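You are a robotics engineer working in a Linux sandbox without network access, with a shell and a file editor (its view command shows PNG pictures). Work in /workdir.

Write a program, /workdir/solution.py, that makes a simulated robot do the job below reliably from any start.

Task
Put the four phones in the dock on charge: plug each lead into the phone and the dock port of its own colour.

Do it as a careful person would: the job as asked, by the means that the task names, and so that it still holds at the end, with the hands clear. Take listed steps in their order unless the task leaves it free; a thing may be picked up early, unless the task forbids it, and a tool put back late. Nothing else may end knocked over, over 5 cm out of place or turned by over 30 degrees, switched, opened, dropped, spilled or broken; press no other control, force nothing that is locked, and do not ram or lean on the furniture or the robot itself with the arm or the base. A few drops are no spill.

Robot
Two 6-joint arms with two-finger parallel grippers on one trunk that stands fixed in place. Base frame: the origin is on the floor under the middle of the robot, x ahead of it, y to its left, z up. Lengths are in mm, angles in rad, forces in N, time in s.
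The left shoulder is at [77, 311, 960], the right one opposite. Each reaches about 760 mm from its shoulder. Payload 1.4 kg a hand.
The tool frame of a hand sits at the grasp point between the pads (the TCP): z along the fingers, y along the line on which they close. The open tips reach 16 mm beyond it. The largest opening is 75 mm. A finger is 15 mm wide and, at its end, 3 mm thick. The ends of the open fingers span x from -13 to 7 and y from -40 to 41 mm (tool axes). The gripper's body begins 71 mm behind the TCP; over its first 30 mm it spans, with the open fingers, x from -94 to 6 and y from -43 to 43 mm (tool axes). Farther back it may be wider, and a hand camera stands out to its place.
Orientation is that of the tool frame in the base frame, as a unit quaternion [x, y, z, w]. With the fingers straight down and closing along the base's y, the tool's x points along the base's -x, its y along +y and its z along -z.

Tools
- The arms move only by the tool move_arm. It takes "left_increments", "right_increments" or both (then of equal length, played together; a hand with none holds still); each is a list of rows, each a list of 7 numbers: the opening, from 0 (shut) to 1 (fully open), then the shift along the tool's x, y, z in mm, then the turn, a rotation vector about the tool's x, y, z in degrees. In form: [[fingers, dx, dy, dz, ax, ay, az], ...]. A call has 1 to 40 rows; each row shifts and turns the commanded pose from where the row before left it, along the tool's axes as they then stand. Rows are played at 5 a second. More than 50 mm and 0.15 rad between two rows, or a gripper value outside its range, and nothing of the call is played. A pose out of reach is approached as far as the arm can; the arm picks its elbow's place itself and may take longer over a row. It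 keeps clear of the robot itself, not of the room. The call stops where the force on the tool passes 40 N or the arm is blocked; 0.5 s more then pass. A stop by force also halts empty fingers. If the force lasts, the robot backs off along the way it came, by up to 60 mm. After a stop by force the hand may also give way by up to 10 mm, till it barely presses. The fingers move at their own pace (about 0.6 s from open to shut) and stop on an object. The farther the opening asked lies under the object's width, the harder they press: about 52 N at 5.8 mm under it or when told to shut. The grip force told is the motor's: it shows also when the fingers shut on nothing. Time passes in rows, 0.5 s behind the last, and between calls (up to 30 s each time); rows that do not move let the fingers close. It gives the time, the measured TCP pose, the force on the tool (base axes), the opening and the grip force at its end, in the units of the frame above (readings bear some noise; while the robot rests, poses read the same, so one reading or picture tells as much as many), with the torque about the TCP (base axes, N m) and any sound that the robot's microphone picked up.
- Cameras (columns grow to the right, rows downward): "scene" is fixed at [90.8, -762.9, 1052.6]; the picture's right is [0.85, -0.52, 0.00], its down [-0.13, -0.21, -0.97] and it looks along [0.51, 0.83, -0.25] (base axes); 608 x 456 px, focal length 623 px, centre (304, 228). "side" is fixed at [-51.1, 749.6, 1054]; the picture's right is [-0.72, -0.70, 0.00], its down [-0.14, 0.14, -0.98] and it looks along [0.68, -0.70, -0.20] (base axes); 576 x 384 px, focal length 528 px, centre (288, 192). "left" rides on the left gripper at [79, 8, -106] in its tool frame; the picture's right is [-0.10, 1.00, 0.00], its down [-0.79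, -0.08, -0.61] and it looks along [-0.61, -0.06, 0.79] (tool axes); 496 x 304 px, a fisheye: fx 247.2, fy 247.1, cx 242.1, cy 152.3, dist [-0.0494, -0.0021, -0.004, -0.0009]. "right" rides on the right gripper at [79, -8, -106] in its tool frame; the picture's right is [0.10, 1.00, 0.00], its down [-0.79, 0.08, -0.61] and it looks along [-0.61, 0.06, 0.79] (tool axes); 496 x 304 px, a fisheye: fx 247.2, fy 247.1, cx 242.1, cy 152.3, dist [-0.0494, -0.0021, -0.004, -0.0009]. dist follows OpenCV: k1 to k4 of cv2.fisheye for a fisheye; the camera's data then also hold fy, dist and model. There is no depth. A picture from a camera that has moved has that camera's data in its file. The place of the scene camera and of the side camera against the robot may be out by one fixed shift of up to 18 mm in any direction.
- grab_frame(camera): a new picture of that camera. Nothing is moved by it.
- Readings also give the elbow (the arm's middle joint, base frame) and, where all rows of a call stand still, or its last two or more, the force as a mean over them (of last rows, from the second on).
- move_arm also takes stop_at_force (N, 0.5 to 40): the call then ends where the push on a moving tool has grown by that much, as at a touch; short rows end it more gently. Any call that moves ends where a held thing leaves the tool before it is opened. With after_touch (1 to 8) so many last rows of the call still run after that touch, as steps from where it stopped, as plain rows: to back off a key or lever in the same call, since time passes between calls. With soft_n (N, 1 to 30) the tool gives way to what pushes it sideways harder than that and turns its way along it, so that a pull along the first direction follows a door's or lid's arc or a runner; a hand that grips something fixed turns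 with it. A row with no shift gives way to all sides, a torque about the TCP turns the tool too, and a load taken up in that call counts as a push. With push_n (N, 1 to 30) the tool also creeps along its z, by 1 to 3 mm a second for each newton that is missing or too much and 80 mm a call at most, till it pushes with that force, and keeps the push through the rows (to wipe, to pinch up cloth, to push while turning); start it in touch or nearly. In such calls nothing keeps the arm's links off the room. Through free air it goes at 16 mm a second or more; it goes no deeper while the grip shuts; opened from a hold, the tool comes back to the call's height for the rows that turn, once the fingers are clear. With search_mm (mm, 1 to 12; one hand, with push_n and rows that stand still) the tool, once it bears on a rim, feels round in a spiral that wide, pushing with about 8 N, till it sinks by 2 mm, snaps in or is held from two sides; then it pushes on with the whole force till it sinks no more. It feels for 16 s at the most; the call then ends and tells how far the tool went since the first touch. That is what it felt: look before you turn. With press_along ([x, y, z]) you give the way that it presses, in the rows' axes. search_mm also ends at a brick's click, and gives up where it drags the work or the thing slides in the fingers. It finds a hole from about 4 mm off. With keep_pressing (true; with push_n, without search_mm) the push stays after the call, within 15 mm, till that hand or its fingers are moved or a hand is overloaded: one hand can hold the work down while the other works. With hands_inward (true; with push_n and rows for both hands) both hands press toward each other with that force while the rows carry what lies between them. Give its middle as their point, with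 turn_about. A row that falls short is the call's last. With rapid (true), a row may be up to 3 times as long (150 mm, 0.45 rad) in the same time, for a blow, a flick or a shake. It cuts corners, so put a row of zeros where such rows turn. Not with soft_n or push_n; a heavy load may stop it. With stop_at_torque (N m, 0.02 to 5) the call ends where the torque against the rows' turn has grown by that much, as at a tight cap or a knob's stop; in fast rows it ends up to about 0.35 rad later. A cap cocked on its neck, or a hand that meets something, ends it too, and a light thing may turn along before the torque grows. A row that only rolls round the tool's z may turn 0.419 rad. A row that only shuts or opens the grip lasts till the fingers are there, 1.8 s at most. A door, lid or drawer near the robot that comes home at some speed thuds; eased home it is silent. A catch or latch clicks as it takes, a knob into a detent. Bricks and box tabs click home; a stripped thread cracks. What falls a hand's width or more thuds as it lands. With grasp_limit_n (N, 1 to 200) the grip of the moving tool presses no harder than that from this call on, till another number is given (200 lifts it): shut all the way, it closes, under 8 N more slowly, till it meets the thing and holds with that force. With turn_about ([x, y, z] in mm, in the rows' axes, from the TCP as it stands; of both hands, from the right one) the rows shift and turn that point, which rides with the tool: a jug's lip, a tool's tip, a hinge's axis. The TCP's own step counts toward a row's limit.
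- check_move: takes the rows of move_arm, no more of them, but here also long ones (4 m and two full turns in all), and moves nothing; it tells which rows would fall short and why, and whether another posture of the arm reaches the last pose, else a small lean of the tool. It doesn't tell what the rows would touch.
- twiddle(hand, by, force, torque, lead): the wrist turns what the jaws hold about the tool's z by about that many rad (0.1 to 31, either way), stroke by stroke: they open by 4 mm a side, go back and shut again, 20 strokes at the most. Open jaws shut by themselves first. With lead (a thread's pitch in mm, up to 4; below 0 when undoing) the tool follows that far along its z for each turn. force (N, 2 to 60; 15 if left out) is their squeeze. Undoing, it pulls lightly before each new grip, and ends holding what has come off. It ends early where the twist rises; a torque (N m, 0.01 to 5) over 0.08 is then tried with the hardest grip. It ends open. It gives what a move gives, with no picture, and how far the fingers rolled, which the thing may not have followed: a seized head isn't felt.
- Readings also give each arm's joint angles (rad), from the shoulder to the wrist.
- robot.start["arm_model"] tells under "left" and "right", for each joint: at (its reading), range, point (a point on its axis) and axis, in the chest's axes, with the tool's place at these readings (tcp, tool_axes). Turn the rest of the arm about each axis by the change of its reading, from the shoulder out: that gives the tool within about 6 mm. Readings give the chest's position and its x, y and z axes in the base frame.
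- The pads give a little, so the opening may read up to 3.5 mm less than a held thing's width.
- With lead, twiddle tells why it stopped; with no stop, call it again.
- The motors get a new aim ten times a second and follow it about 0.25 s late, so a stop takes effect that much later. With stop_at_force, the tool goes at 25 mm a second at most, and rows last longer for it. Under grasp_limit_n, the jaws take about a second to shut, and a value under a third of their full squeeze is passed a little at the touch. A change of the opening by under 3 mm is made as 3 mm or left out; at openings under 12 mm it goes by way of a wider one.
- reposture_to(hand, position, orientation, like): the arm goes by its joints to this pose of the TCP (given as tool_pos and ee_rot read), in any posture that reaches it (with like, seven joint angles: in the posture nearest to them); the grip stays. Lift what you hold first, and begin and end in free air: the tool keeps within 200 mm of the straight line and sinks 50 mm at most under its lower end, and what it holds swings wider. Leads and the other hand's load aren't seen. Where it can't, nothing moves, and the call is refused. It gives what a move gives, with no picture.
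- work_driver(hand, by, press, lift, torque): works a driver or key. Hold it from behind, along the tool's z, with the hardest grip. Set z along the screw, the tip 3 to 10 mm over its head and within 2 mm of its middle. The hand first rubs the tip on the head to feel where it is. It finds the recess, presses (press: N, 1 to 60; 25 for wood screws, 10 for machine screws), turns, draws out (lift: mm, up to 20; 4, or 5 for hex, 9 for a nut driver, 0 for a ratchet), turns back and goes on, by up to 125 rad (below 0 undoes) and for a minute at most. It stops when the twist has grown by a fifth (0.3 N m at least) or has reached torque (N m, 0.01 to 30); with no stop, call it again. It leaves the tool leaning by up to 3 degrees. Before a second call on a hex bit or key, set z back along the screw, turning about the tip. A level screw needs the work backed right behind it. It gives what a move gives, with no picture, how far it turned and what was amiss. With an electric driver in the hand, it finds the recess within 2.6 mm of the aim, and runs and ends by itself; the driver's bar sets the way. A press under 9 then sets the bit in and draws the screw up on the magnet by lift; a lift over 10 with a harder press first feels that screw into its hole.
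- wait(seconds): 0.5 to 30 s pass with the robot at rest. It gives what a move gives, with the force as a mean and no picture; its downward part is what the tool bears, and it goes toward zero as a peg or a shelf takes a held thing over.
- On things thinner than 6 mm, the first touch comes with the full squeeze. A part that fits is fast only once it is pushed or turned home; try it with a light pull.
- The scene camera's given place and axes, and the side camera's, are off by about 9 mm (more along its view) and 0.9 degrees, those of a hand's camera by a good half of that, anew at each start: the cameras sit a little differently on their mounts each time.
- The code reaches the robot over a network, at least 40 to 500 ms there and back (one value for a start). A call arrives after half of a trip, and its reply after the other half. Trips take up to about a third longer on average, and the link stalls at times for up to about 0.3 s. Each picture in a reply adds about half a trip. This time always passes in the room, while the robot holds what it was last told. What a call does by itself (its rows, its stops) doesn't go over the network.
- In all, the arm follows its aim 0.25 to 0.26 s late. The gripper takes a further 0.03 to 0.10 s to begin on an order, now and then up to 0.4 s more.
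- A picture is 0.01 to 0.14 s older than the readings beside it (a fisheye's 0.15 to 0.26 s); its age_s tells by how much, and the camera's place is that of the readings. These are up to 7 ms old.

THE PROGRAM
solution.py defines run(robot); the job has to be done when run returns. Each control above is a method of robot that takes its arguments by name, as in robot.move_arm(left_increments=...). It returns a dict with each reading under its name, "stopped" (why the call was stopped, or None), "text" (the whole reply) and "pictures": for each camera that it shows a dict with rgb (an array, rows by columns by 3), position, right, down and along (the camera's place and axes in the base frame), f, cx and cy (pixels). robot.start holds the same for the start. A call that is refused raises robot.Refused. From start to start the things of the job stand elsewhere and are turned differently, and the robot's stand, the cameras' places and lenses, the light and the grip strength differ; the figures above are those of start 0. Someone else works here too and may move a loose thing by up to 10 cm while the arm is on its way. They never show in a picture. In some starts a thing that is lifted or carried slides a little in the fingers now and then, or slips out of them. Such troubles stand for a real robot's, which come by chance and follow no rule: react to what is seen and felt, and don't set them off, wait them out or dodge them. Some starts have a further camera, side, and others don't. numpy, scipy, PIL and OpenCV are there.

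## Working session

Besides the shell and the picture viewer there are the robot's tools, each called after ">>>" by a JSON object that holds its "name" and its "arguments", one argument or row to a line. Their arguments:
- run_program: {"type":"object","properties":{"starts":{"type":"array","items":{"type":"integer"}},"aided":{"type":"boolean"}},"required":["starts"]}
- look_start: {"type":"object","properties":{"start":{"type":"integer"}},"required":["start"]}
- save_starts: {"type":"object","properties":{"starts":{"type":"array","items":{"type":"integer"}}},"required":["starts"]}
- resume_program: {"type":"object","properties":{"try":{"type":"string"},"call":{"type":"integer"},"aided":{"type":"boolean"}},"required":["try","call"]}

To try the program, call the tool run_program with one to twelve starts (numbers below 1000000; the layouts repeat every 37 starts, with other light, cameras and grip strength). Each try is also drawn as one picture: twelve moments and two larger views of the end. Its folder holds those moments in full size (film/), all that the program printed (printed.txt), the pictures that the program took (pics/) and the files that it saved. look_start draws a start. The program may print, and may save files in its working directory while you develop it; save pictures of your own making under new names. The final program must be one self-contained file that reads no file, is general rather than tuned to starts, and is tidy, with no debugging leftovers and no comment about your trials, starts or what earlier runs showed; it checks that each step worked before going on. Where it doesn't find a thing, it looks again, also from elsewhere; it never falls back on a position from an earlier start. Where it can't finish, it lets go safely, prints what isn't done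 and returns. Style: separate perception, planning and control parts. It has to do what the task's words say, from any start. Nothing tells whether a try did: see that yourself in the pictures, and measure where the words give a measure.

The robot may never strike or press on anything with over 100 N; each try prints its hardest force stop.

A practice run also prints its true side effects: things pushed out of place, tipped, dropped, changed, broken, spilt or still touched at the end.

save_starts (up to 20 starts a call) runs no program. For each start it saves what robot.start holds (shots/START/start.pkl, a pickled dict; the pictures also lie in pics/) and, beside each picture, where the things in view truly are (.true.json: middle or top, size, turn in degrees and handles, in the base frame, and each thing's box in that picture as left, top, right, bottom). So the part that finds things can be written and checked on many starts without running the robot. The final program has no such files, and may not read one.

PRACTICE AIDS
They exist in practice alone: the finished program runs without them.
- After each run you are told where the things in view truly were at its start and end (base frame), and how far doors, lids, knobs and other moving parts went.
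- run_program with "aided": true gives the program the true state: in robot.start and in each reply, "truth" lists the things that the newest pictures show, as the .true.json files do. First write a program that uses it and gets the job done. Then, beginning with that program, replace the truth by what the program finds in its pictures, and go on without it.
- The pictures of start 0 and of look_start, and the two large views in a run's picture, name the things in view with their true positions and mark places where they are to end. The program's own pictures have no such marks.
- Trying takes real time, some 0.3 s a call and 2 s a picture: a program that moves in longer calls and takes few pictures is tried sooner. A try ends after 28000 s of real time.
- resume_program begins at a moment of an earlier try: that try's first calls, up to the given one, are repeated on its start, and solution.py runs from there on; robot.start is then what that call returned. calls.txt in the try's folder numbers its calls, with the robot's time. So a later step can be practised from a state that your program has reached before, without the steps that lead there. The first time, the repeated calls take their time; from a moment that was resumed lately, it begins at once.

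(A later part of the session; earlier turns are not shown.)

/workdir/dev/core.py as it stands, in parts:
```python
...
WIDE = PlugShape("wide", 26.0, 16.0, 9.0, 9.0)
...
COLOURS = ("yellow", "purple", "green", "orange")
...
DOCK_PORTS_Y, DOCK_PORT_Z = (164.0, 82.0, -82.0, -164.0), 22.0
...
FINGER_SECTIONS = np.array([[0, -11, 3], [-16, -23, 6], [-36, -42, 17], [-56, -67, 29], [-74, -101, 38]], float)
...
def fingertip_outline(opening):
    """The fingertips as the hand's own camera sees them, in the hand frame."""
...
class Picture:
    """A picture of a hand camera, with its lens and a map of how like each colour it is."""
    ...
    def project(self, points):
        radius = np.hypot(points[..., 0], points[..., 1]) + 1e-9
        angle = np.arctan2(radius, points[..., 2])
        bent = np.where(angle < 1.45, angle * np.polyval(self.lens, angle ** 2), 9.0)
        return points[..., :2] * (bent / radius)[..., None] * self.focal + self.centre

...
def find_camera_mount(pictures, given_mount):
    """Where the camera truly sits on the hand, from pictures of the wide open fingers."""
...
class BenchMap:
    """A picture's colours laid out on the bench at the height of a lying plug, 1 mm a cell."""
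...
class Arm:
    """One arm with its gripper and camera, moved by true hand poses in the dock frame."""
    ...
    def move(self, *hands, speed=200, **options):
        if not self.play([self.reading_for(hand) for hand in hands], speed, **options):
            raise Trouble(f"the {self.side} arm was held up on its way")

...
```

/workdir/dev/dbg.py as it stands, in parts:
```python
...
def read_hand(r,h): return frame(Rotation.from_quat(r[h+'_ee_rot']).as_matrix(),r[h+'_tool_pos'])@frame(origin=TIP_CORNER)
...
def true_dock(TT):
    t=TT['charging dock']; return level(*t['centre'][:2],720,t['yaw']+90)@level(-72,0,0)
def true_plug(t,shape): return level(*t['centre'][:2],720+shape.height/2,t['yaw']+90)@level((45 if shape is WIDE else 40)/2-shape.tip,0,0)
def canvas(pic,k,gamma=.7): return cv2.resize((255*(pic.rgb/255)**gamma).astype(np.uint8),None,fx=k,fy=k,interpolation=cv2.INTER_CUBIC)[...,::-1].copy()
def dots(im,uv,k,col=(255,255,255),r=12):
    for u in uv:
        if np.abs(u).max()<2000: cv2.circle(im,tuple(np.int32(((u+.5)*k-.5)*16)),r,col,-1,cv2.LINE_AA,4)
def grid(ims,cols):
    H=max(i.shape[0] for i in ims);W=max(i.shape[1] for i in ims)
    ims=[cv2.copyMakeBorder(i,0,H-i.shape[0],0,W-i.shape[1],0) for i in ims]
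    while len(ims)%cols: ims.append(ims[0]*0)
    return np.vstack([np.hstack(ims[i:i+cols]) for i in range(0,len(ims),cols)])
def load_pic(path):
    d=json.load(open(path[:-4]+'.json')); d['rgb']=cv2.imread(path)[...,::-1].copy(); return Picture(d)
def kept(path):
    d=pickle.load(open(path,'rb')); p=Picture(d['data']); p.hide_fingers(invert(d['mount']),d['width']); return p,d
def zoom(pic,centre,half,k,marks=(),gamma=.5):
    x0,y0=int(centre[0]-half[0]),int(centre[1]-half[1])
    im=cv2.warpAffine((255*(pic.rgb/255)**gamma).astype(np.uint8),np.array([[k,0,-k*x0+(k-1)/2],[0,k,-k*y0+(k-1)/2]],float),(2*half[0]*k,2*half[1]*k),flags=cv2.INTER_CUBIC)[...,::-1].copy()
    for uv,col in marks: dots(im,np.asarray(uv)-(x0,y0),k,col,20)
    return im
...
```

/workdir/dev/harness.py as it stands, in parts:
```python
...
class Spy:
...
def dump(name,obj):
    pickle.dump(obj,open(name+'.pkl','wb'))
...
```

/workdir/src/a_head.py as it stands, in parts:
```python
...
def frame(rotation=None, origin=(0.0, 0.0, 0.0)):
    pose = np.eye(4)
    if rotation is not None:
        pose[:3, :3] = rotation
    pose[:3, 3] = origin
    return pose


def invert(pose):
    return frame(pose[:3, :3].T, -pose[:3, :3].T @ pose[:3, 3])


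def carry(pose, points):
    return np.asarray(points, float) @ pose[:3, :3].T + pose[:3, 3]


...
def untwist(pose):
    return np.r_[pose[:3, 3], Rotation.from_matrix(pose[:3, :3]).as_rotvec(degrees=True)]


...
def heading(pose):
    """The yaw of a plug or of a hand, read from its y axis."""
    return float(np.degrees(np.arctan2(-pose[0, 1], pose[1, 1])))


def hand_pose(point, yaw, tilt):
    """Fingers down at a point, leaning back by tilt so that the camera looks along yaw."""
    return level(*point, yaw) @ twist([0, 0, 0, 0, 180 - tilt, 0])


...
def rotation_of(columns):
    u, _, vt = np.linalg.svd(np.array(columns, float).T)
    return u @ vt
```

```bash
cd /workdir; ls runs/014_start6/pics | head -30; cat > dev/u3.py <<'E'
from dbg import *
s=6
st=pickle.load(open(f'shots/{s}/start.pkl','rb'))
p0=Picture(st['pictures']['left']); given=invert(read_hand(st,'left'))@p0.read_pose
fs=sorted(glob.glob(f'runs/014_start{s}/pics/*_left.png'))
pics=[p0]+[load_pic(f) for f in fs[:6]]
print(fs[:6])
o=fingertip_outline(75)
ims=[]
for n in (1,2,3,4,5):
    m=find_camera_mount(pics[:n],given); print(n,None if m is None else untwist(invert(given)@m))
for i in range(5):
    m=find_camera_mount(pics[i:i+1],given); print('single',i,None if m is None else untwist(invert(given)@m))
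d=pickle.load(open('runs/014_start6/005_left.pkl','rb')); print(untwist(invert(given)@d['mount']))
d2=pickle.load(open('runs/014_start6/012_left.pkl','rb'))
for p in pics[:4]:
    ims.append(zoom(p,(242,160),(130,70),3,[(p.project(carry(invert(d['mount']),o.points)),(0,0,255)),(p.project(carry(invert(d2['mount']),o.points)),(0,255,0))]))
cv2.imwrite('v/u3.png',grid(ims,2))
E
python dev/u3.py
```

```text
000_left.json
000_left.png
000_right.json
000_right.png
000_scene.json
000_scene.png
000_side.json
000_side.png
003_left.json
003_left.png
006_left.json
006_left.png
008_left.json
008_left.png
011_left.json
011_left.png
014_left.json
014_left.png
018_left.json
018_left.png
022_left.json
022_left.png
026_right.json
026_right.png
028_right.json
028_right.png
031_right.json
031_right.png
033_right.json
033_right.png
['runs/014_start6/pics/000_left.png', 'runs/014_start6/pics/003_left.png', 'runs/014_start6/pics/006_left.png', 'runs/014_start6/pics/008_left.png', 'runs/014_start6/pics/011_left.png', 'runs/014_start6/pics/014_left.png']
1 [ -7.08   9.85 -23.16  -0.02   0.06  -0.09]
2 [ -7.08   9.85 -23.16  -0.02   0.06  -0.09]
3 [ -7.08   9.85 -23.16  -0.02   0.06  -0.09]
4 [ -7.08   9.85 -23.16  -0.02   0.06  -0.09]
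5 None
single 0 [ -7.08   9.85 -23.16  -0.02   0.06  -0.09]
single 1 [ -7.08   9.85 -23.16  -0.02   0.06  -0.09]
single 2 None
single 3 None
single 4 None
[ -7.08   9.85 -23.16  -0.02   0.06  -0.09]
```

View /workdir/v/u3.png

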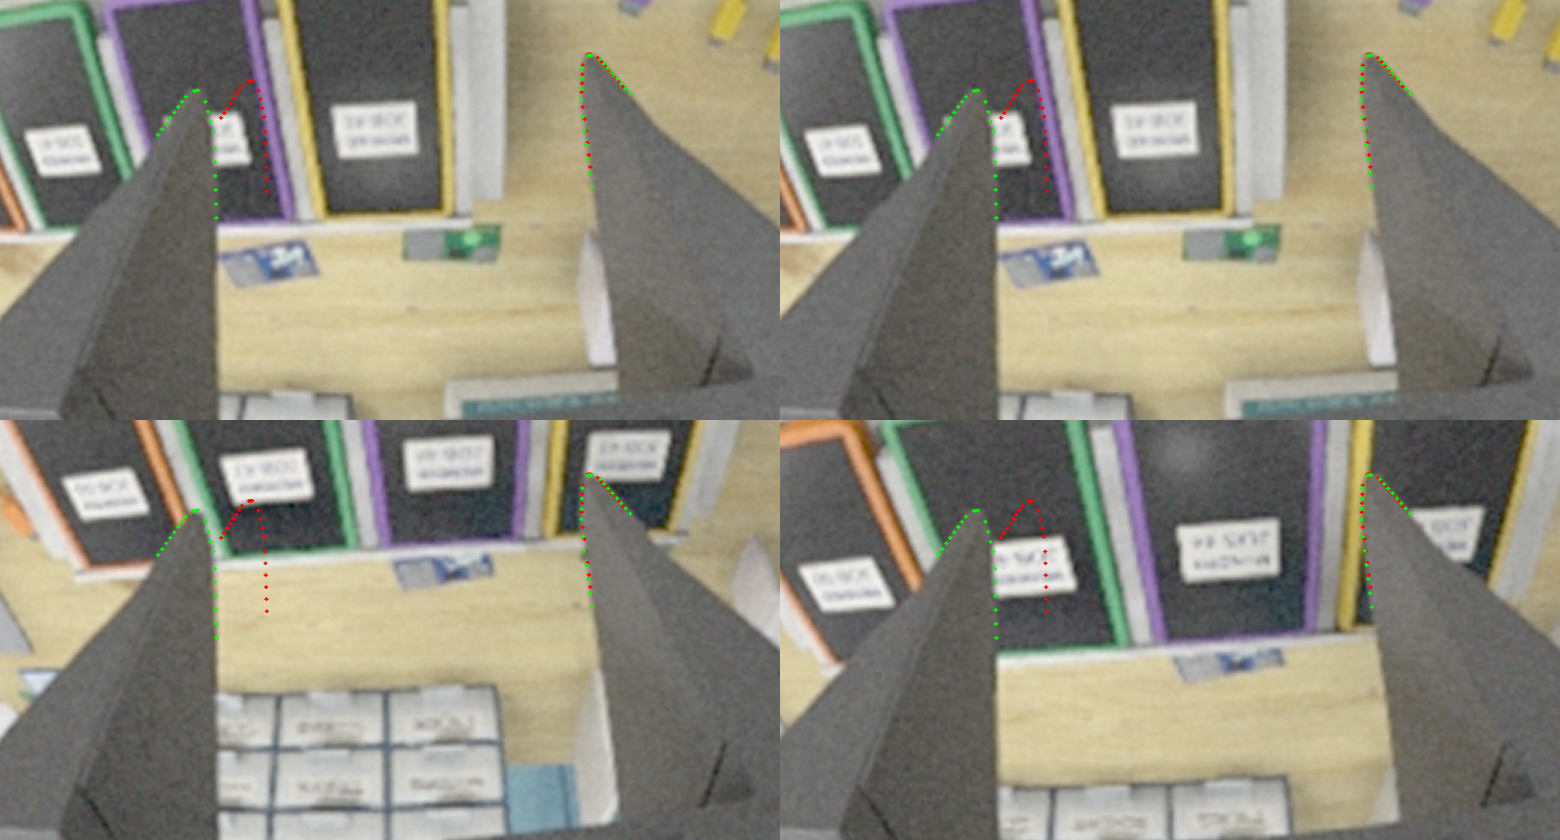

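```bash
cd /workdir; ls shots | wc -l; cat > dev/u4.py <<'E'
from dbg import *
TT={}
for s in range(37):
    T={}
    for f in glob.glob(f'shots/{s}/**/*.true.json',recursive=True):
        j=json.load(open(f))
        for t in (j if isinstance(j,list) else j.get('things',j.get('truth'))): T[t['name']]=t
    TT[s]=T
    if 'charging dock' not in T: print(s,'no dock',list(T)); continue
    D=true_dock(T)
    ports=carry(D,[[0,y,0] for y in DOCK_PORTS_Y])[:,:2].round(0)
    out=f'{s:2d} yaw {heading(D):4.0f} ports x {ports[:,0].astype(int)} y0 {D[1,3]:4.0f} |'
    for c in COLOURS:
        n=f'wide {c} plug'
        if n in T:
            p=invert(D)@true_plug(T[n],WIDE); out+=f' {c[0]}({p[0,3]:4.0f},{p[1,3]:4.0f},{heading(p):3.0f})'
        else: out+=f' {c[0]}(     ?       )'
    print(out)
pickle.dump(TT,open('dev/truths.pkl','wb'))
print(T['yellow lead'],T['wide yellow plug'])
E
python dev/u4.py
```

```text
37
 0 yaw   -4 ports x [508 502 490 485] y0    5 | y( 109, 422, 36) p(  25, 263, -2) g( 288,-186, 14) o( 129,-323, 26)
 1 yaw    3 ports x [465 469 477 482] y0   70 | y(  66, 381,-22) p( 165, 260,-19) g( 108,-240,-27) o(  38,-368,-40)
2 no dock ['yellow lead', 'wide yellow plug', 'slim yellow plug', 'purple lead', 'wide purple plug', 'slim purple plug', 'green lead', 'wide green plug', 'slim green plug', 'orange lead', 'wide orange plug', 'slim orange plug', 'ultraviolet curing lamp plug']
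3 no dock ['yellow lead', 'wide yellow plug', 'slim yellow plug', 'purple lead', 'wide purple plug', 'slim purple plug', 'green lead', 'wide green plug', 'slim green plug', 'orange lead', 'wide orange plug', 'slim orange plug', 'yellow phone', 'orange phone', 'purple phone', 'green phone']
 4 yaw   -9 ports x [414 401 375 362] y0   28 | y(  16, 328, 39) p( 124, 294, 12) g( 140,-217, 12) o(  89,-309, 20)
 5 yaw   -1 ports x [421 419 417 415] y0   55 | y( -21, 375, 30) p( 156, 255,  0) g( 221,-200, 14) o( 150,-231,  1)
 6 yaw    1 ports x [368 370 372 374] y0   69 | y(  77, 348,-19) p(  41, 256,-21) g(  50,-234, -3) o( 149,-220, 15)
7 no dock ['yellow lead', 'wide yellow plug', 'slim yellow plug', 'purple lead', 'wide purple plug', 'slim purple plug', 'green lead', 'wide green plug', 'slim green plug', 'orange lead', 'wide orange plug', 'slim orange plug']
 8 yaw   -5 ports x [429 421 407 400] y0   28 | y(  34, 385, 18) p( 127, 287,-13) g( 230,-195, 25) o( 169,-285,-24)
9 no dock ['yellow lead', 'wide yellow plug', 'slim yellow plug', 'purple lead', 'wide purple plug', 'slim purple plug', 'green lead', 'wide green plug', 'slim green plug', 'orange lead', 'wide orange plug', 'slim orange plug', 'teal phone']
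10 yaw    2 ports x [422 425 431 434] y0   -6 | y( 126, 390,-16) p( 127, 293, -6) g(  87,-212,  0) o( 117,-299, -1)
11 no dock ['yellow lead', 'wide yellow plug', 'slim yellow plug', 'purple lead', 'wide purple plug', 'slim purple plug', 'green lead', 'wide green plug', 'slim green plug', 'orange lead', 'wide orange plug', 'slim orange plug', 'yellow phone', 'purple phone', 'orange phone', 'green phone']
12 no dock ['yellow lead', 'wide yellow plug', 'slim yellow plug', 'purple lead', 'wide purple plug', 'slim purple plug', 'green lead', 'wide green plug', 'slim green plug', 'orange lead', 'wide orange plug', 'slim orange plug', 'yellow phone', 'purple phone', 'orange phone', 'green phone']
13 no dock ['yellow lead', 'wide yellow plug', 'slim yellow plug', 'purple lead', 'wide purple plug', 'slim purple plug', 'green lead', 'wide green plug', 'slim green plug', 'orange lead', 'wide orange plug', 'slim orange plug', 'teal phone', 'red phone']
14 no dock ['yellow lead', 'wide yellow plug', 'slim yellow plug', 'purple lead', 'wide purple plug', 'slim purple plug', 'green lead', 'wide green plug', 'slim green plug', 'orange lead', 'wide orange plug', 'slim orange plug', 'yellow phone', 'purple phone', 'orange phone', 'green phone']
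15 no dock ['yellow lead', 'wide yellow plug', 'slim yellow plug', 'purple lead', 'wide purple plug', 'slim purple plug', 'green lead', 'wide green plug', 'slim green plug', 'orange lead', 'wide orange plug', 'slim orange plug', 'yellow phone', 'purple phone', 'orange phone', 'green phone']
16 no dock ['yellow lead', 'wide yellow plug', 'slim yellow plug', 'purple lead', 'wide purple plug', 'slim purple plug', 'green lead', 'wide green plug', 'slim green plug', 'orange lead', 'wide orange plug', 'slim orange plug', 'red phone', 'teal phone', 'yellow phone']
17 no dock ['yellow lead', 'wide yellow plug', 'slim yellow plug', 'purple lead', 'wide purple plug', 'slim purple plug', 'green lead', 'wide green plug', 'slim green plug', 'orange lead', 'wide orange plug', 'slim orange plug', 'orange phone', 'green phone', 'yellow phone', 'purple phone']
18 yaw    4 ports x [422 427 439 445] y0  110 | y( 100, 368, -4) p( 107, 268,-17) g( 112,-218,  3) o(  -4,-319,-25)
19 yaw   -6 ports x [485 476 459 450] y0   11 | y( 116, 369,  8) p(  19, 282,  6) g( 150,-215, 19) o(  73,-337,-20)
20 no dock ['yellow lead', 'wide yellow plug', 'slim yellow plug', 'purple lead', 'wide purple plug', 'slim purple plug', 'green lead', 'wide green plug', 'slim green plug', 'orange lead', 'wide orange plug', 'slim orange plug']
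21 no dock ['yellow lead', 'wide yellow plug', 'slim yellow plug', 'purple lead', 'wide purple plug', 'slim purple plug', 'green lead', 'wide green plug', 'slim green plug', 'orange lead', 'wide orange plug', 'slim orange plug', 'ultraviolet curing lamp plug']
22 yaw   -4 ports x [496 490 478 473] y0  -32 | y(  78, 392,  9) p( 134, 280, 28) g(  99,-222,-11) o( 159,-336, 20)
23 no dock ['yellow lead', 'wide yellow plug', 'slim yellow plug', 'purple lead', 'wide purple plug', 'slim purple plug', 'green lead', 'wide green plug', 'slim green plug', 'orange lead', 'wide orange plug', 'slim orange plug', 'ultraviolet curing lamp plug']
24 yaw   -4 ports x [419 413 401 396] y0  175 | y(  26, 326, 12) p( 127, 276, 10) g( 260,-198, -2) o(  99,-341,-31)
25 no dock ['yellow lead', 'wide yellow plug', 'slim yellow plug', 'purple lead', 'wide purple plug', 'slim purple plug', 'green lead', 'wide green plug', 'slim green plug', 'orange lead', 'wide orange plug', 'slim orange plug']
26 yaw   -5 ports x [465 457 443 436] y0  113 | y(  11, 384, 35) p(  39, 274, -6) g( 182,-208, 14) o(  90,-321, -8)
27 no dock ['yellow lead', 'wide yellow plug', 'slim yellow plug', 'purple lead', 'wide purple plug', 'slim purple plug', 'green lead', 'wide green plug', 'slim green plug', 'orange lead', 'wide orange plug', 'slim orange plug', 'orange phone', 'yellow phone', 'purple phone', 'green phone']
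28 no dock ['yellow lead', 'wide yellow plug', 'slim yellow plug', 'purple lead', 'wide purple plug', 'slim purple plug', 'green lead', 'wide green plug', 'slim green plug', 'orange lead', 'wide orange plug', 'slim orange plug', 'ultraviolet curing lamp plug', 'teal phone', 'ultraviolet curing lamp cord', 'red phone']
29 yaw   -3 ports x [356 351 343 339] y0   56 | y( 114, 356, -1) p( 169, 267,  7) g( 114,-221,  5) o(  73,-336, 13)
30 yaw    3 ports x [400 404 412 417] y0   64 | y( 153, 360,-23) p( 109, 274, -7) g(  69,-220,  1) o(  15,-331, -4)
31 yaw    2 ports x [480 483 489 492] y0  117 | y( 134, 382, 24) p( 136, 290,-11) g(  77,-233, -7) o( 106,-335,-19)
32 no dock ['yellow lead', 'wide yellow plug', 'slim yellow plug', 'purple lead', 'wide purple plug', 'slim purple plug', 'green lead', 'wide green plug', 'slim green plug', 'orange lead', 'wide orange plug', 'slim orange plug', 'ultraviolet curing lamp plug', 'ultraviolet curing lamp cord']
33 yaw    2 ports x [498 501 507 510] y0    5 | y( 162, 351,-14) p(  91, 269,  3) g( 219,-215,  2) o(  59,-325,-24)
34 no dock ['yellow lead', 'wide yellow plug', 'slim yellow plug', 'purple lead', 'wide purple plug', 'slim purple plug', 'green lead', 'wide green plug', 'slim green plug', 'orange lead', 'wide orange plug', 'slim orange plug', 'ultraviolet curing lamp plug']
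35 yaw   -3 ports x [397 392 384 380] y0  110 | y(  73, 383, 28) p(  80, 274,  4) g( 132,-210, 10) o(  88,-305,-10)
36 yaw    1 ports x [397 399 401 403] y0   74 | y(  82, 344, 28) p( 178, 257,  6) g( 231,-230,-10) o( 165,-231, -6)
{'name': 'yellow lead', 'centre': [399.0, 353.0, 722.0], 'corners': [[347.0, 348.0, 722.0], [366.0, 317.0, 722.0], [468.0, 367.0, 724.0], [445.0, 403.0, 724.0]], 'top_z': 724.0, 'box': [340, 47, 383, 110]} {'name': 'wide yellow plug', 'centre': [464.0, 413.0, 724.0], 'size': [16.0, 9.0, 45.0], 'yaw': -61.0, 'tilt': 90, 'foot_top_z': [720.0, 729.0], 'box': [379, 96, 391, 115]}
```

```bash
cd /workdir; cat > dev/u5.py <<'E'
from dbg import *
import os
ims=[]
for s in (2,4,5,6,16,20,28,36):
  for side in ('left','right'):
    fs=sorted(glob.glob(f'runs/014_start{s}/0*_{side}.pkl'))[-3:]
    p,d=kept(fs[1]); im=canvas(p,1,.8); cv2.putText(im,f'{s} {side}',(5,15),0,.6,(0,0,255),2); ims.append(im)
cv2.imwrite('v/u5.png',grid(ims,4))
E
python dev/u5.py
```

```text
(no output)
```

View /workdir/v/u5.png

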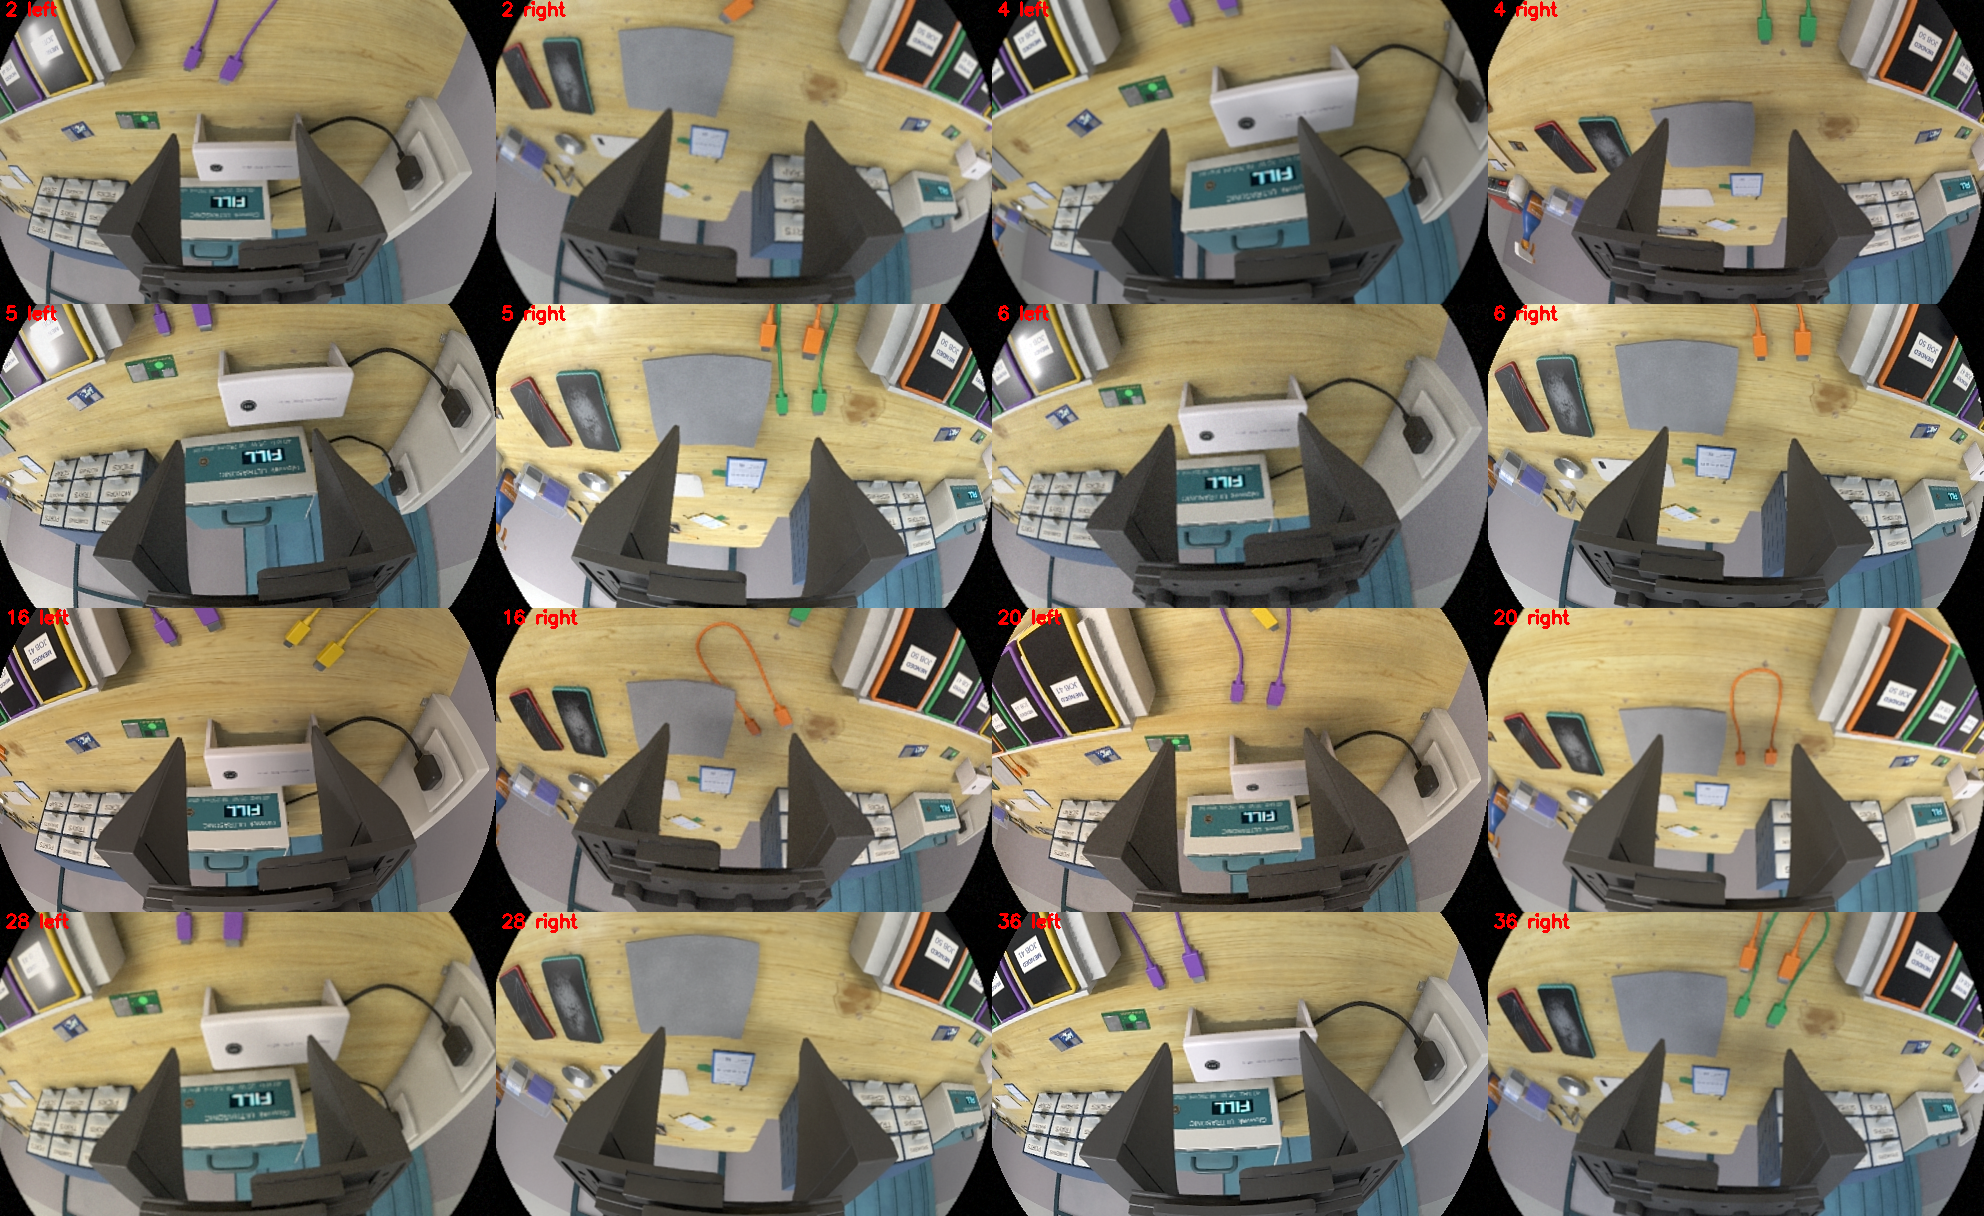

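```bash
cd /workdir; cat > solution.py <<'E'
import sys; sys.path.insert(0,'/workdir/dev')
from harness import *
def run(robot):
    robot=Spy(robot); R=Arm(robot,'right')
    for k,(yaw,op) in enumerate(((52,75),(52,24),(-38,24))):
        R.opening=op
        R.move(hand_pose((330,-460,190),yaw,0),rest=6)
        r=robot.grab_frame(camera='scene'); dump(f'o{k}',dict(p=r['pictures']['scene'],read=R.read,op=R.width))
E
```

```text
(no output)
```

>>> {"name": "run_program", "arguments": {
  "starts": [4],
  "aided": true
}}

```text
start 4: the program ran to its end; ended at 12 s after 6 calls; force stops 0; side effects: none; picture: runs/016_start4/film.png
truly, at the start (base frame, mm): yellow lead middle [379.0, 282.0, 722.0]; wide yellow plug middle [443.0, 343.0, 724.0], turned -60.0 degrees; slim yellow plug middle [464.0, 306.0, 724.0], turned -60.0 degrees; purple lead middle [459.0, 269.0, 725.0]; wide purple plug middle [543.0, 299.0, 724.0], turned -87.0 degrees; slim purple plug middle [545.0, 257.0, 724.0], turned -87.0 degrees; green lead middle [395.0, -234.0, 722.0]; wide green plug middle [479.0, -209.0, 724.0], turned -87.0 degrees; slim green plug middle [482.0, -251.0, 724.0], turned -87.0 degrees; orange lead middle [334.0, -331.0, 722.0]; wide orange plug middle [414.0, -293.0, 724.0], turned -79.0 degrees; slim orange plug middle [422.0, -334.0, 724.0], turned -79.0 degrees; orange phone middle [437.0, -104.0, 771.0], turned -99.0 degrees; green phone middle [450.0, -23.0, 771.0], turned -99.0 degrees; charging dock middle [459.0, 17.0, 748.0], turned -99.0 degrees; purple phone middle [462.0, 58.0, 771.0], turned -99.0 degrees
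truly, at the end (base frame, mm): yellow lead middle [379.0, 282.0, 722.0]; wide yellow plug middle [443.0, 343.0, 724.0], turned -60.0 degrees; slim yellow plug middle [464.0, 306.0, 724.0], turned -60.0 degrees; purple lead middle [459.0, 269.0, 725.0]; wide purple plug middle [543.0, 299.0, 724.0], turned -87.0 degrees; slim purple plug middle [545.0, 257.0, 724.0], turned -87.0 degrees; green lead middle [395.0, -234.0, 722.0]; wide green plug middle [479.0, -209.0, 724.0], turned -87.0 degrees; slim green plug middle [482.0, -251.0, 724.0], turned -87.0 degrees; orange lead middle [334.0, -331.0, 722.0]; wide orange plug middle [414.0, -293.0, 724.0], turned -79.0 degrees; slim orange plug middle [422.0, -334.0, 724.0], turned -79.0 degrees; teal phone middle [665.0, -490.0, 724.0], turned 86.0 degrees; microfibre cloth middle [646.0, -327.0, 723.0], its own corners [[715.0, -394.0, 723.0], [711.0, -264.0, 725.0], [581.0, -263.0, 723.0], [585.0, -392.0, 723.0]], 100% lying open; orange phone middle [437.0, -104.0, 771.0], turned -99.0 degrees; red phone middle [665.0, -600.0, 724.0], turned 98.0 degrees
```

```bash
cd /workdir; cat > dev/u6.py <<'E'
from dbg import *
ims=[]
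for k in range(3):
    d=pickle.load(open(f'runs/016_start4/o{k}.pkl','rb')); p=d['p']
    C=frame(rotation_of([p['right'],p['down'],p['along']]),p['position'])
    def pr(X):
        c=carry(invert(C)@d['read'],X); return c[:,:2]/c[:,2:]*p['f']+[p['cx'],p['cy']]
    im=cv2.resize((255*(p['rgb']/255)**.6).astype(np.uint8),None,fx=2,fy=2,interpolation=cv2.INTER_CUBIC)[...,::-1].copy()
    pts=[[x,s*(d['op']/2+y),z] for z,far,t in FINGER_SECTIONS for s in (1,-1) for x,y in ((0,0),(0,t),(far,0))]
    dots(im,pr(pts),2,(0,0,255),30)
    dots(im,pr([[x,y,z] for x in (-1,-101) for y in (-43,43) for z in (-87,-117)]+[[72,-8,-122]]),2,(0,255,0),40)
    c=(pr([[0,0,-80]])[0]*2).astype(int); ims.append(im[max(0,c[1]-330):c[1]+300,max(0,c[0]-300):c[0]+300])
cv2.imwrite('v/u6.png',grid(ims,3))
E
python dev/u6.py
```

```text
(no output)
```

View /workdir/v/u6.png

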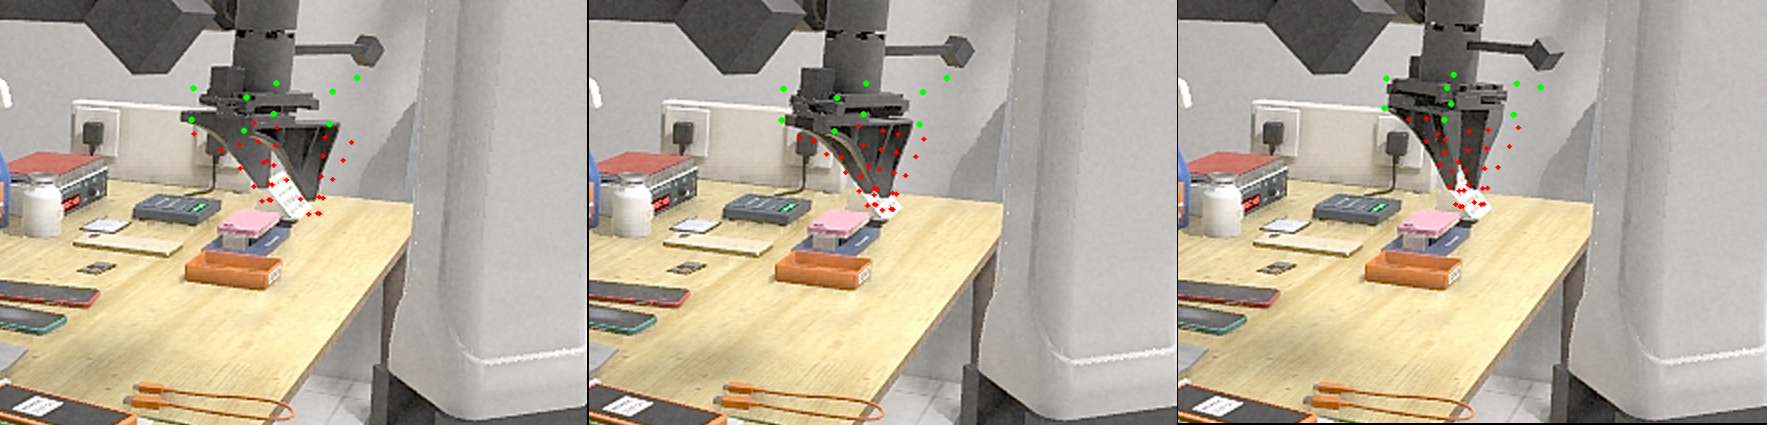

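```bash
cd /workdir; cat runs/013_start10/solution.py; cat runs/013_start10/out.txt | cut -c1-200 | head -60; cat runs/009_start10/solution.py
```

```text
import sys; sys.path.insert(0,'/workdir/dev')
from harness import *
def run(robot):
    robot=Spy(robot); d=thaw('/workdir/runs/009_start10/port.pkl',robot); a,b=d['arms']; held=d['held']; shape=WIDE
    b.opening=0; H=hand_pose((530,-50,58),0,12)
    b.move(shifted(H,[0,-100,90]),shifted(H,[0,0,16])); b.settle(shifted(H,[0,0,16]))
    for i in range(14):
        z=b.hand[2,3]; b.play([shifted(b.command,[0,0,-2])],speed=20)
        if b.hand[2,3]-b.command[2,3]+720>4.5: break
    P('right touch',hand6(b.hand),robot.last['right_force'])
    for i in range(2):
        nudge(b,b.hand,np.array([0,0,-14.]),np.zeros(3),0); P('   ',hand6(b.hand),robot.last['right_force'],*torques(b))
    a.play([],rest=1); pic=a.look()
    f,held=fit_plug(pic,a.mount,shape,1,held@level(1.4,0,0),[2.5,.3,.3,.3,1,.7],masked=False); P('held',f.share,f.values)
    freeze('held',[a,b],held=held)
    port=level(0,82,22); tip=carry(held,[shape.tip,0,0])
    def at(x,y=0,z=0): return port@level(x-shape.tip,y,z)@invert(held)
    def state(h=None): return pose6(invert(port)@a.hand@(held if h is None else h)@level(shape.tip,0,0))
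    def see(tag):
        a.play([],rest=1); pre=state(); pic=a.look(); keep(a,pic,'probe',held=held)
        f,h=fit_plug(pic,a.mount,shape,1,held,[1.5,.5,.5,.5,4,1.5],masked=False)
        P(tag,'read',pre[:3],'seen',state()[:5],'plug',state(h)[[0,1,2,4]],robot.last['left_force'],robot.T['wide purple plug']['centre'],robot.T['charging dock']['centre'][0],*torques(a))
    for y,forces in ((-8,(0,4,8,12,8,4,0)),(-.4,(0,4,8,12,6,0,-3,0,8,16,20,24,28,32,20,10,0,-4,0))):
        a.move(at(-4,y,0.4),speed=40)
        for k in range(8 if y>-2 else 1):
            nudge(a,at(-1.,y,.4),np.zeros(3),tip,.7); nudge(a,at(-1.,y,.4),np.zeros(3),tip,.7); a.look(); s=state()
            if abs(s[1]-y)<.5 and abs(s[2]-.4)<.5: break
        F=0
        for G in forces:
            s=state()
            if a.sighting is None: break
            if not nudge(a,at(s[0],s[1],0),np.array([G-F,0,0.]),tip): break
            F=G; see('F %3d'%F)
    P(time.time()-robot.t0)
right touch [524.5  -51.96  60.39  -0.09 -12.06  -0.22] [3.3, 1.7, 10.1]
    [523.42 -52.99  57.23  -0.12 -11.48   0.01] [-3.2, -2.3, 22.1] [ 0.3  10.41  4.53 -1.04  0.09] [ 4. 31.  6. -4. 14.]
    [519.35 -53.68  48.89   0.14 -10.55  -0.24] [1.4, 0.3, 30.3] [ 0.24 15.41  7.87  0.22  0.25] [ 3. 49. -4.  8. 25.]
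held 0.8 [-0.43 -0.17 -0.21  0.02  0.62  0.16]
frozen held at call 50
F   0 read [-2.38 -8.7  -0.08] seen [-2.57 -8.89 -0.1  -0.03  0.07] plug [-2.12 -8.89 -0.43  0.19] [0.2, -0.4, 1.5] [402.0, 67.0, 742.0] 500.0 [-0.08  0.65  0.52  0.19 -0.02] [-1. -2.  4. -6. -1.]
F   4 read [-0.08 -8.38  0.73] seen [-1.08 -8.77  0.39  0.14 -0.52] plug [-0.66 -8.92  0.13 -0.56] [-5.7, 1.5, 0.1] [403.0, 67.0, 742.0] 500.0 [-0.82 -1.02 -2.2  -1.21  0.27] [ -5.  -6.   1. -49.  29.
F   8 read [ 0.68 -8.01  0.92] seen [-0.93 -8.63  0.14  0.   -0.51] plug [-0.49 -8.5  -0.1  -0.55] [-8.1, -2.1, 1.0] [403.0, 67.0, 742.0] 500.0 [-2.59 -0.61 -1.84 -1.07  0.94] [ -9.  -6.  -6. -90.  59
F  12 read [ 0.36 -8.4   1.01] seen [-1.19 -8.5   0.36 -0.11  0.14] plug [-0.59 -9.03  0.04  0.01] [-12.8, -0.2, -0.3] [403.0, 68.0, 742.0] 500.0 [-3.08 -2.08 -4.18 -2.3   1.28] [ -10.   -9.   -3. -14
F   8 read [-2.96 -9.22  0.44] seen [-1.94 -8.67  0.81  0.16  0.16] plug [-1.61 -8.26  0.52  0.17] [-5.8, 0.8, -1.6] [403.0, 68.0, 742.0] 500.0 [-1.15 -1.66 -2.52 -1.31  0.68] [  -9.   -3.   -2. -101.
F   4 read [-3.06 -8.99 -1.59] seen [-1.66 -8.85 -0.57 -0.15  0.07] plug [-1.12 -8.49 -0.8  -0.3 ] [-2.7, 0.0, 1.4] [403.0, 67.0, 741.0] 500.0 [-0.63  0.03 -0.63 -0.47  0.3 ] [ -5.  -2.  -4. -47.  21.
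F   0 read [ -3.89 -11.67  -1.54] seen [ -2.04 -10.22  -1.03   0.08   0.62] plug [ -1.52 -10.22  -1.23   0.33] [1.3, 0.3, -0.3] [403.0, 66.0, 741.0] 500.0 [ 0.41  0.02  0.25  0.14 -0.19] [-4. -4.  4. 
F   0 read [-1.06 -0.28 -0.04] seen [-1.07 -0.29 -0.04 -0.06 -0.02] plug [-0.52 -0.83 -0.53  0.26] [0.6, -0.8, 0.0] [403.0, 76.0, 742.0] 500.0 [-0.1   0.12  0.33  0.15  0.04] [ 0. -3. -1. -8.  1.]
F   4 read [ 0.63 -0.07  0.92] seen [-0.33 -0.35  0.04  0.24 -0.42] plug [ 0.2  -0.88 -0.4  -0.27] [0.0, -0.4, -4.6] [404.0, 76.0, 742.0] 500.0 [-0.17 -1.88 -1.16 -0.44  0.29] [ -4.  -5.  -5. -53.  32
F   8 read [2.46 0.5  0.85] seen [ 1.12 -0.07  0.23  0.16 -0.32] plug [ 1.6  -0.29 -0.23 -0.03] [-8.1, 1.3, -6.4] [405.0, 76.0, 742.0] 500.0 [-1.39 -3.98 -4.61 -2.19  0.83] [  -7.  -10.   -1. -104.   
F  12 read [3.03 0.74 0.49] seen [ 2.31  0.32  0.07  0.19 -0.52] plug [ 2.79  0.56 -0.66  0.29] [-8.7, -1.2, -4.6] [406.0, 76.0, 742.0] 500.0 [-2.39 -3.25 -3.93 -2.    1.23] [ -10.  -11.  -11. -140.  
F   6 read [ 1.27 -0.39 -0.62] seen [ 2.13  0.04  0.21 -0.06  0.35] plug [ 2.74 -0.47 -0.61  1.2 ] [-3.1, -0.4, -6.6] [406.0, 76.0, 742.0] 500.0 [-0.81 -3.05 -2.57 -1.04  0.61] [ -3.  -8.  -5. -69.  4
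F   0 read [-1.45 -2.32 -0.86] seen [ 1.17 -0.4   0.37  0.18  0.49] plug [ 1.57 -0.18 -0.16  0.89] [0.6, 1.7, -2.7] [406.0, 76.0, 742.0] 500.0 [ 0.67 -1.17 -0.9  -0.34 -0.15] [-3. -4.  1. -1. -7.]
F  -3 read [-10.39   1.25  -4.17] seen [-10.16   0.99  -4.52  -0.91   2.67] plug [-9.63  0.73 -5.04  3.05] [-2.1, 1.6, 0.6] [394.0, 77.0, 738.0] 500.0 [ 0.06 -0.29 -0.96 -0.56 -0.06] [-2.  0. -0. -3. 
F   0 read [-0.9  -1.36  4.1 ] seen [-1.26 -1.33  4.6   0.48 -2.24] plug [-1.08 -1.32  4.09 -1.43] [1.4, -1.7, -1.5] [403.0, 75.0, 745.0] 500.0 [-0.26 -0.25  0.44  0.27  0.16] [ -5.  -3.   2. -12.   0
F   8 read [2.04 1.17 3.67] seen [-0.7  -0.78  2.87 -0.32 -0.61] plug [-0.41 -1.18  2.3   0.17] [-9.4, 1.3, 3.3] [403.0, 75.0, 744.0] 500.0 [-1.76 -0.42 -2.71 -1.72  0.69] [  -7.    1.   -5. -112.   6
F  16 read [6.44 0.88 2.34] seen [ 4.08  0.28  0.89  0.76 -1.25] plug [ 4.12  0.24  0.29 -0.25] [-16.2, -0.6, -2.7] [408.0, 76.0, 742.0] 500.0 [-3.86 -3.57 -5.88 -3.09  1.7 ] [ -12.   -7.   -8. -195. 
F  20 read [9.66 0.37 1.82] seen [ 8.32  0.2   0.96  0.21 -1.08] plug [8.42 0.08 0.14 0.36] [-19.0, 1.3, -3.8] [412.0, 76.0, 742.0] 500.0 [-3.91 -4.72 -7.62 -4.    1.82] [ -16.  -12.   -9. -229.  139.
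F  24 read [9.43 1.23 0.97] seen [ 8.51  0.31  0.82 -0.09 -0.46] plug [ 8.87 -0.06 -0.09  0.96] [-17.1, -5.7, -2.3] [412.0, 76.0, 742.0] 500.0 [-5.84 -3.2  -5.1  -2.79  2.44] [ -18.   -9.  -23. -263. 
F  28 read [9.56 0.42 1.49] seen [ 8.51  0.29  0.89  0.07 -0.16] plug [ 8.81 -0.14  0.02  1.21] [-26.2, 0.4, -2.5] [412.0, 76.0, 742.0] 500.0 [-5.86 -5.27 -9.53 -5.15  2.64] [ -21.   -7.  -29. -309.  
F  32 read [10.09  0.74  1.36] seen [8.61 0.41 0.82 0.08 0.21] plug [ 8.89  0.61 -0.05  1.62] [-29.5, -1.5, -3.2] [413.0, 76.0, 743.0] 500.0 [ -7.21  -5.89 -10.37  -5.61   3.1 ] [ -22.   -9.  -25. -36
F  20 read [ 5.36 -0.44 -1.05] seen [ 7.96 -0.01  0.93  0.11  0.71] plug [ 8.37 -0.44 -0.09  2.28] [-16.3, -3.6, 1.6] [413.0, 76.0, 742.0] 500.0 [-4.97 -1.81 -4.42 -2.67  1.99] [ -13.   -3.  -12. -236
F  10 read [ 4.77 -1.18 -0.82] seen [ 7.54 -0.35  1.04  0.09  0.42] plug [ 7.92 -0.5   0.29  1.46] [-9.1, -0.9, 8.7] [412.0, 77.0, 742.0] 500.0 [-2.34  1.98 -0.78 -1.    0.68] [  -8.    2.    1. -128.
F   0 read [ 4.31 -2.3  -1.01] seen [ 7.58 -0.45  0.88 -0.14  0.07] plug [ 7.73 -0.18  0.28  1.06] [-0.8, 0.5, 9.8] [412.0, 77.0, 742.0] 500.0 [ 0.09  3.67  2.01  0.56 -0.5 ] [ -1.  11.   3.  -4. -45.
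F  -4 read [ 5.82 -1.94 -0.24] seen [ 7.64 -0.42  0.68 -0.07  0.4 ] plug [ 7.9  -0.64  0.21  1.  ] [-2.0, 3.1, 12.8] [412.0, 77.0, 742.0] 500.0 [ 0.66  4.49  1.82  0.34 -0.85] [  2.  14.  11.  35. -71
F   0 read [ 9.41  1.06 -0.24] seen [ 8.04 -0.05 -1.11 -0.25 -0.17] plug [ 8.76 -0.42  0.27 -3.9 ] [-6.1, 3.5, 15.2] [412.0, 77.0, 741.0] 500.0 [-0.1   4.67  0.86 -0.33 -0.5 ] [  4.   8.  12. -19. -34
84.4431700706482
import sys; sys.path.insert(0,'/workdir/dev')
from harness import *
def run(robot):
    robot=Spy(robot); L,R=Arm(robot,'left'),Arm(robot,'right'); a=L
    R.move(hand_pose((330,-400,230),0,10))
    locate_dock(a); P('dock',a.calibration.state[:16],a.paints,untwist(invert(a.given_mount)@a.mount),time.time()-robot.t0)
    a.move(hand_pose((110,290,110),0,10),rest=2); pic=a.look(); keep(a,pic,'survey')
    ps=find_plugs(pic,a.camera,1,(100,300),200)
    for f,s,p in ps: P(s.name,f.share,f.inliers,pose6(p))
    f,shape,plug=[e for e in ps if e[1] is WIDE][0]
    def grasp_pose(plug): return hand_pose((*carry(plug,[-shape.length+4,0,0])[:2],0),heading(plug),30)
    a.opening=32; G=grasp_pose(plug)
    a.move(shifted(G,[0,0,28]),rest=2); pic=a.look(); keep(a,pic,'hover')
    f,plug=fit_plug(pic,a.camera,shape,1,plug,[6,6,1,1,1,8],(7,4,2,1.5)); P('hover',f.share,f.inliers,pose6(plug))
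    G=grasp_pose(plug); touch_bench(a,G); P('touch',hand6(a.hand),hand6(G),robot.last['left_force'])
    a.play([],rest=1); pic=a.look(); keep(a,pic,'touch')
    plug=shifted(plug,[0,0,a.hand[2,3]+shape.height/2-plug[2,3]])
    f,plug=fit_plug(pic,a.camera,shape,1,plug,[4,4,.3,1,1,4],(5,3,2,1.5)); P('touched',f.share,f.inliers,pose6(plug))
    a.set_opening(0); P('width',a.width,hand6(a.hand))
    held=invert(a.hand)@plug; P('held',untwist(held))
    flat=invert(hand_pose((0,0,0),0,30))
    e=pose6(invert(flat)@held); P('in flat',e); held=flat@level(e[0],0,e[2])@twist([0,0,0,0,e[4],0])
    a.move(shifted(a.hand,[0,0,25]),speed=60,rest=2); pic=a.look(); keep(a,pic,'lifted',held=held)
    f,p=fit_plug(pic,a.mount,shape,1,held,[1.5,.5,.5,.5,2,1.5],masked=False); P('lifted',f.share,f.inliers,f.values)
    port=level(0,82,22)
    def at(x,y=0,z=0): return port@level(x-shape.tip,y,z)@invert(held)
    a.move(at(-25,170,8),at(-25,35,8),speed=100,rest=2); pic=a.look(); keep(a,pic,'grey',held=held)
    f,p=fit_plug(pic,a.mount,shape,1,held,[1.5,.5,.5,.5,2,1.5],masked=False); P('grey',f.share,f.inliers,f.values)
    tip=carry(held,[shape.tip,0,0])
    a.move(at(-8),speed=60); a.settle(at(-8),tip)
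    freeze('port',[L,R],held=held)
    for i in range(8):
        a.play([],rest=1); pre=carry(a.hand,tip); pic=a.look(); post=carry(a.hand,tip); keep(a,pic,'port',held=held)
        raw=carry(invert(a.sighting.pose)@invert(a.mount),tip)
        f,p=fit_plug(pic,a.mount,shape,1,held,[1.5,.5,.5,.5,2,1.5],masked=False)
        P(robot.n,'tip',pre,post,raw,a.sighting.inliers,'plug',f.inliers,f.values)
        d=np.random.uniform(-1.5,1.5,3); a.play([shifted(a.command,d)]); P('   step',d)
    P(time.time()-robot.t0)
```

```bash
cd /workdir; cat > dev/u7.py <<'E'
from dbg import *
import os
ims=[]
COL=np.array([[0,255,255],[255,60,200],[60,255,60],[0,110,255]],float)
for s in (0,2,5,16,20,36):
  for side in ('left','right'):
    fs=sorted(glob.glob(f'runs/014_start{s}/0*_{side}.pkl'))[-3:]
    if s==0 and side=='right': fs=['runs/014_start0/035_right.pkl']
    p,d=kept(fs[0]); cam=d['hand']@d['mount']
    b=BenchMap(p,cam,(130,300 if side=='left' else -300),190)
    im=np.clip(b.likeness@COL+40*b.seen[...,None],0,255).astype(np.uint8).transpose(1,0,2)[::-1,::-1].copy()
    cv2.putText(im,f'{s} {side}',(5,15),0,.6,(0,0,255),2); ims.append(im)
cv2.imwrite('v/u7.png',grid(ims,4))
E
python dev/u7.py
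```

```text
(no output)
```

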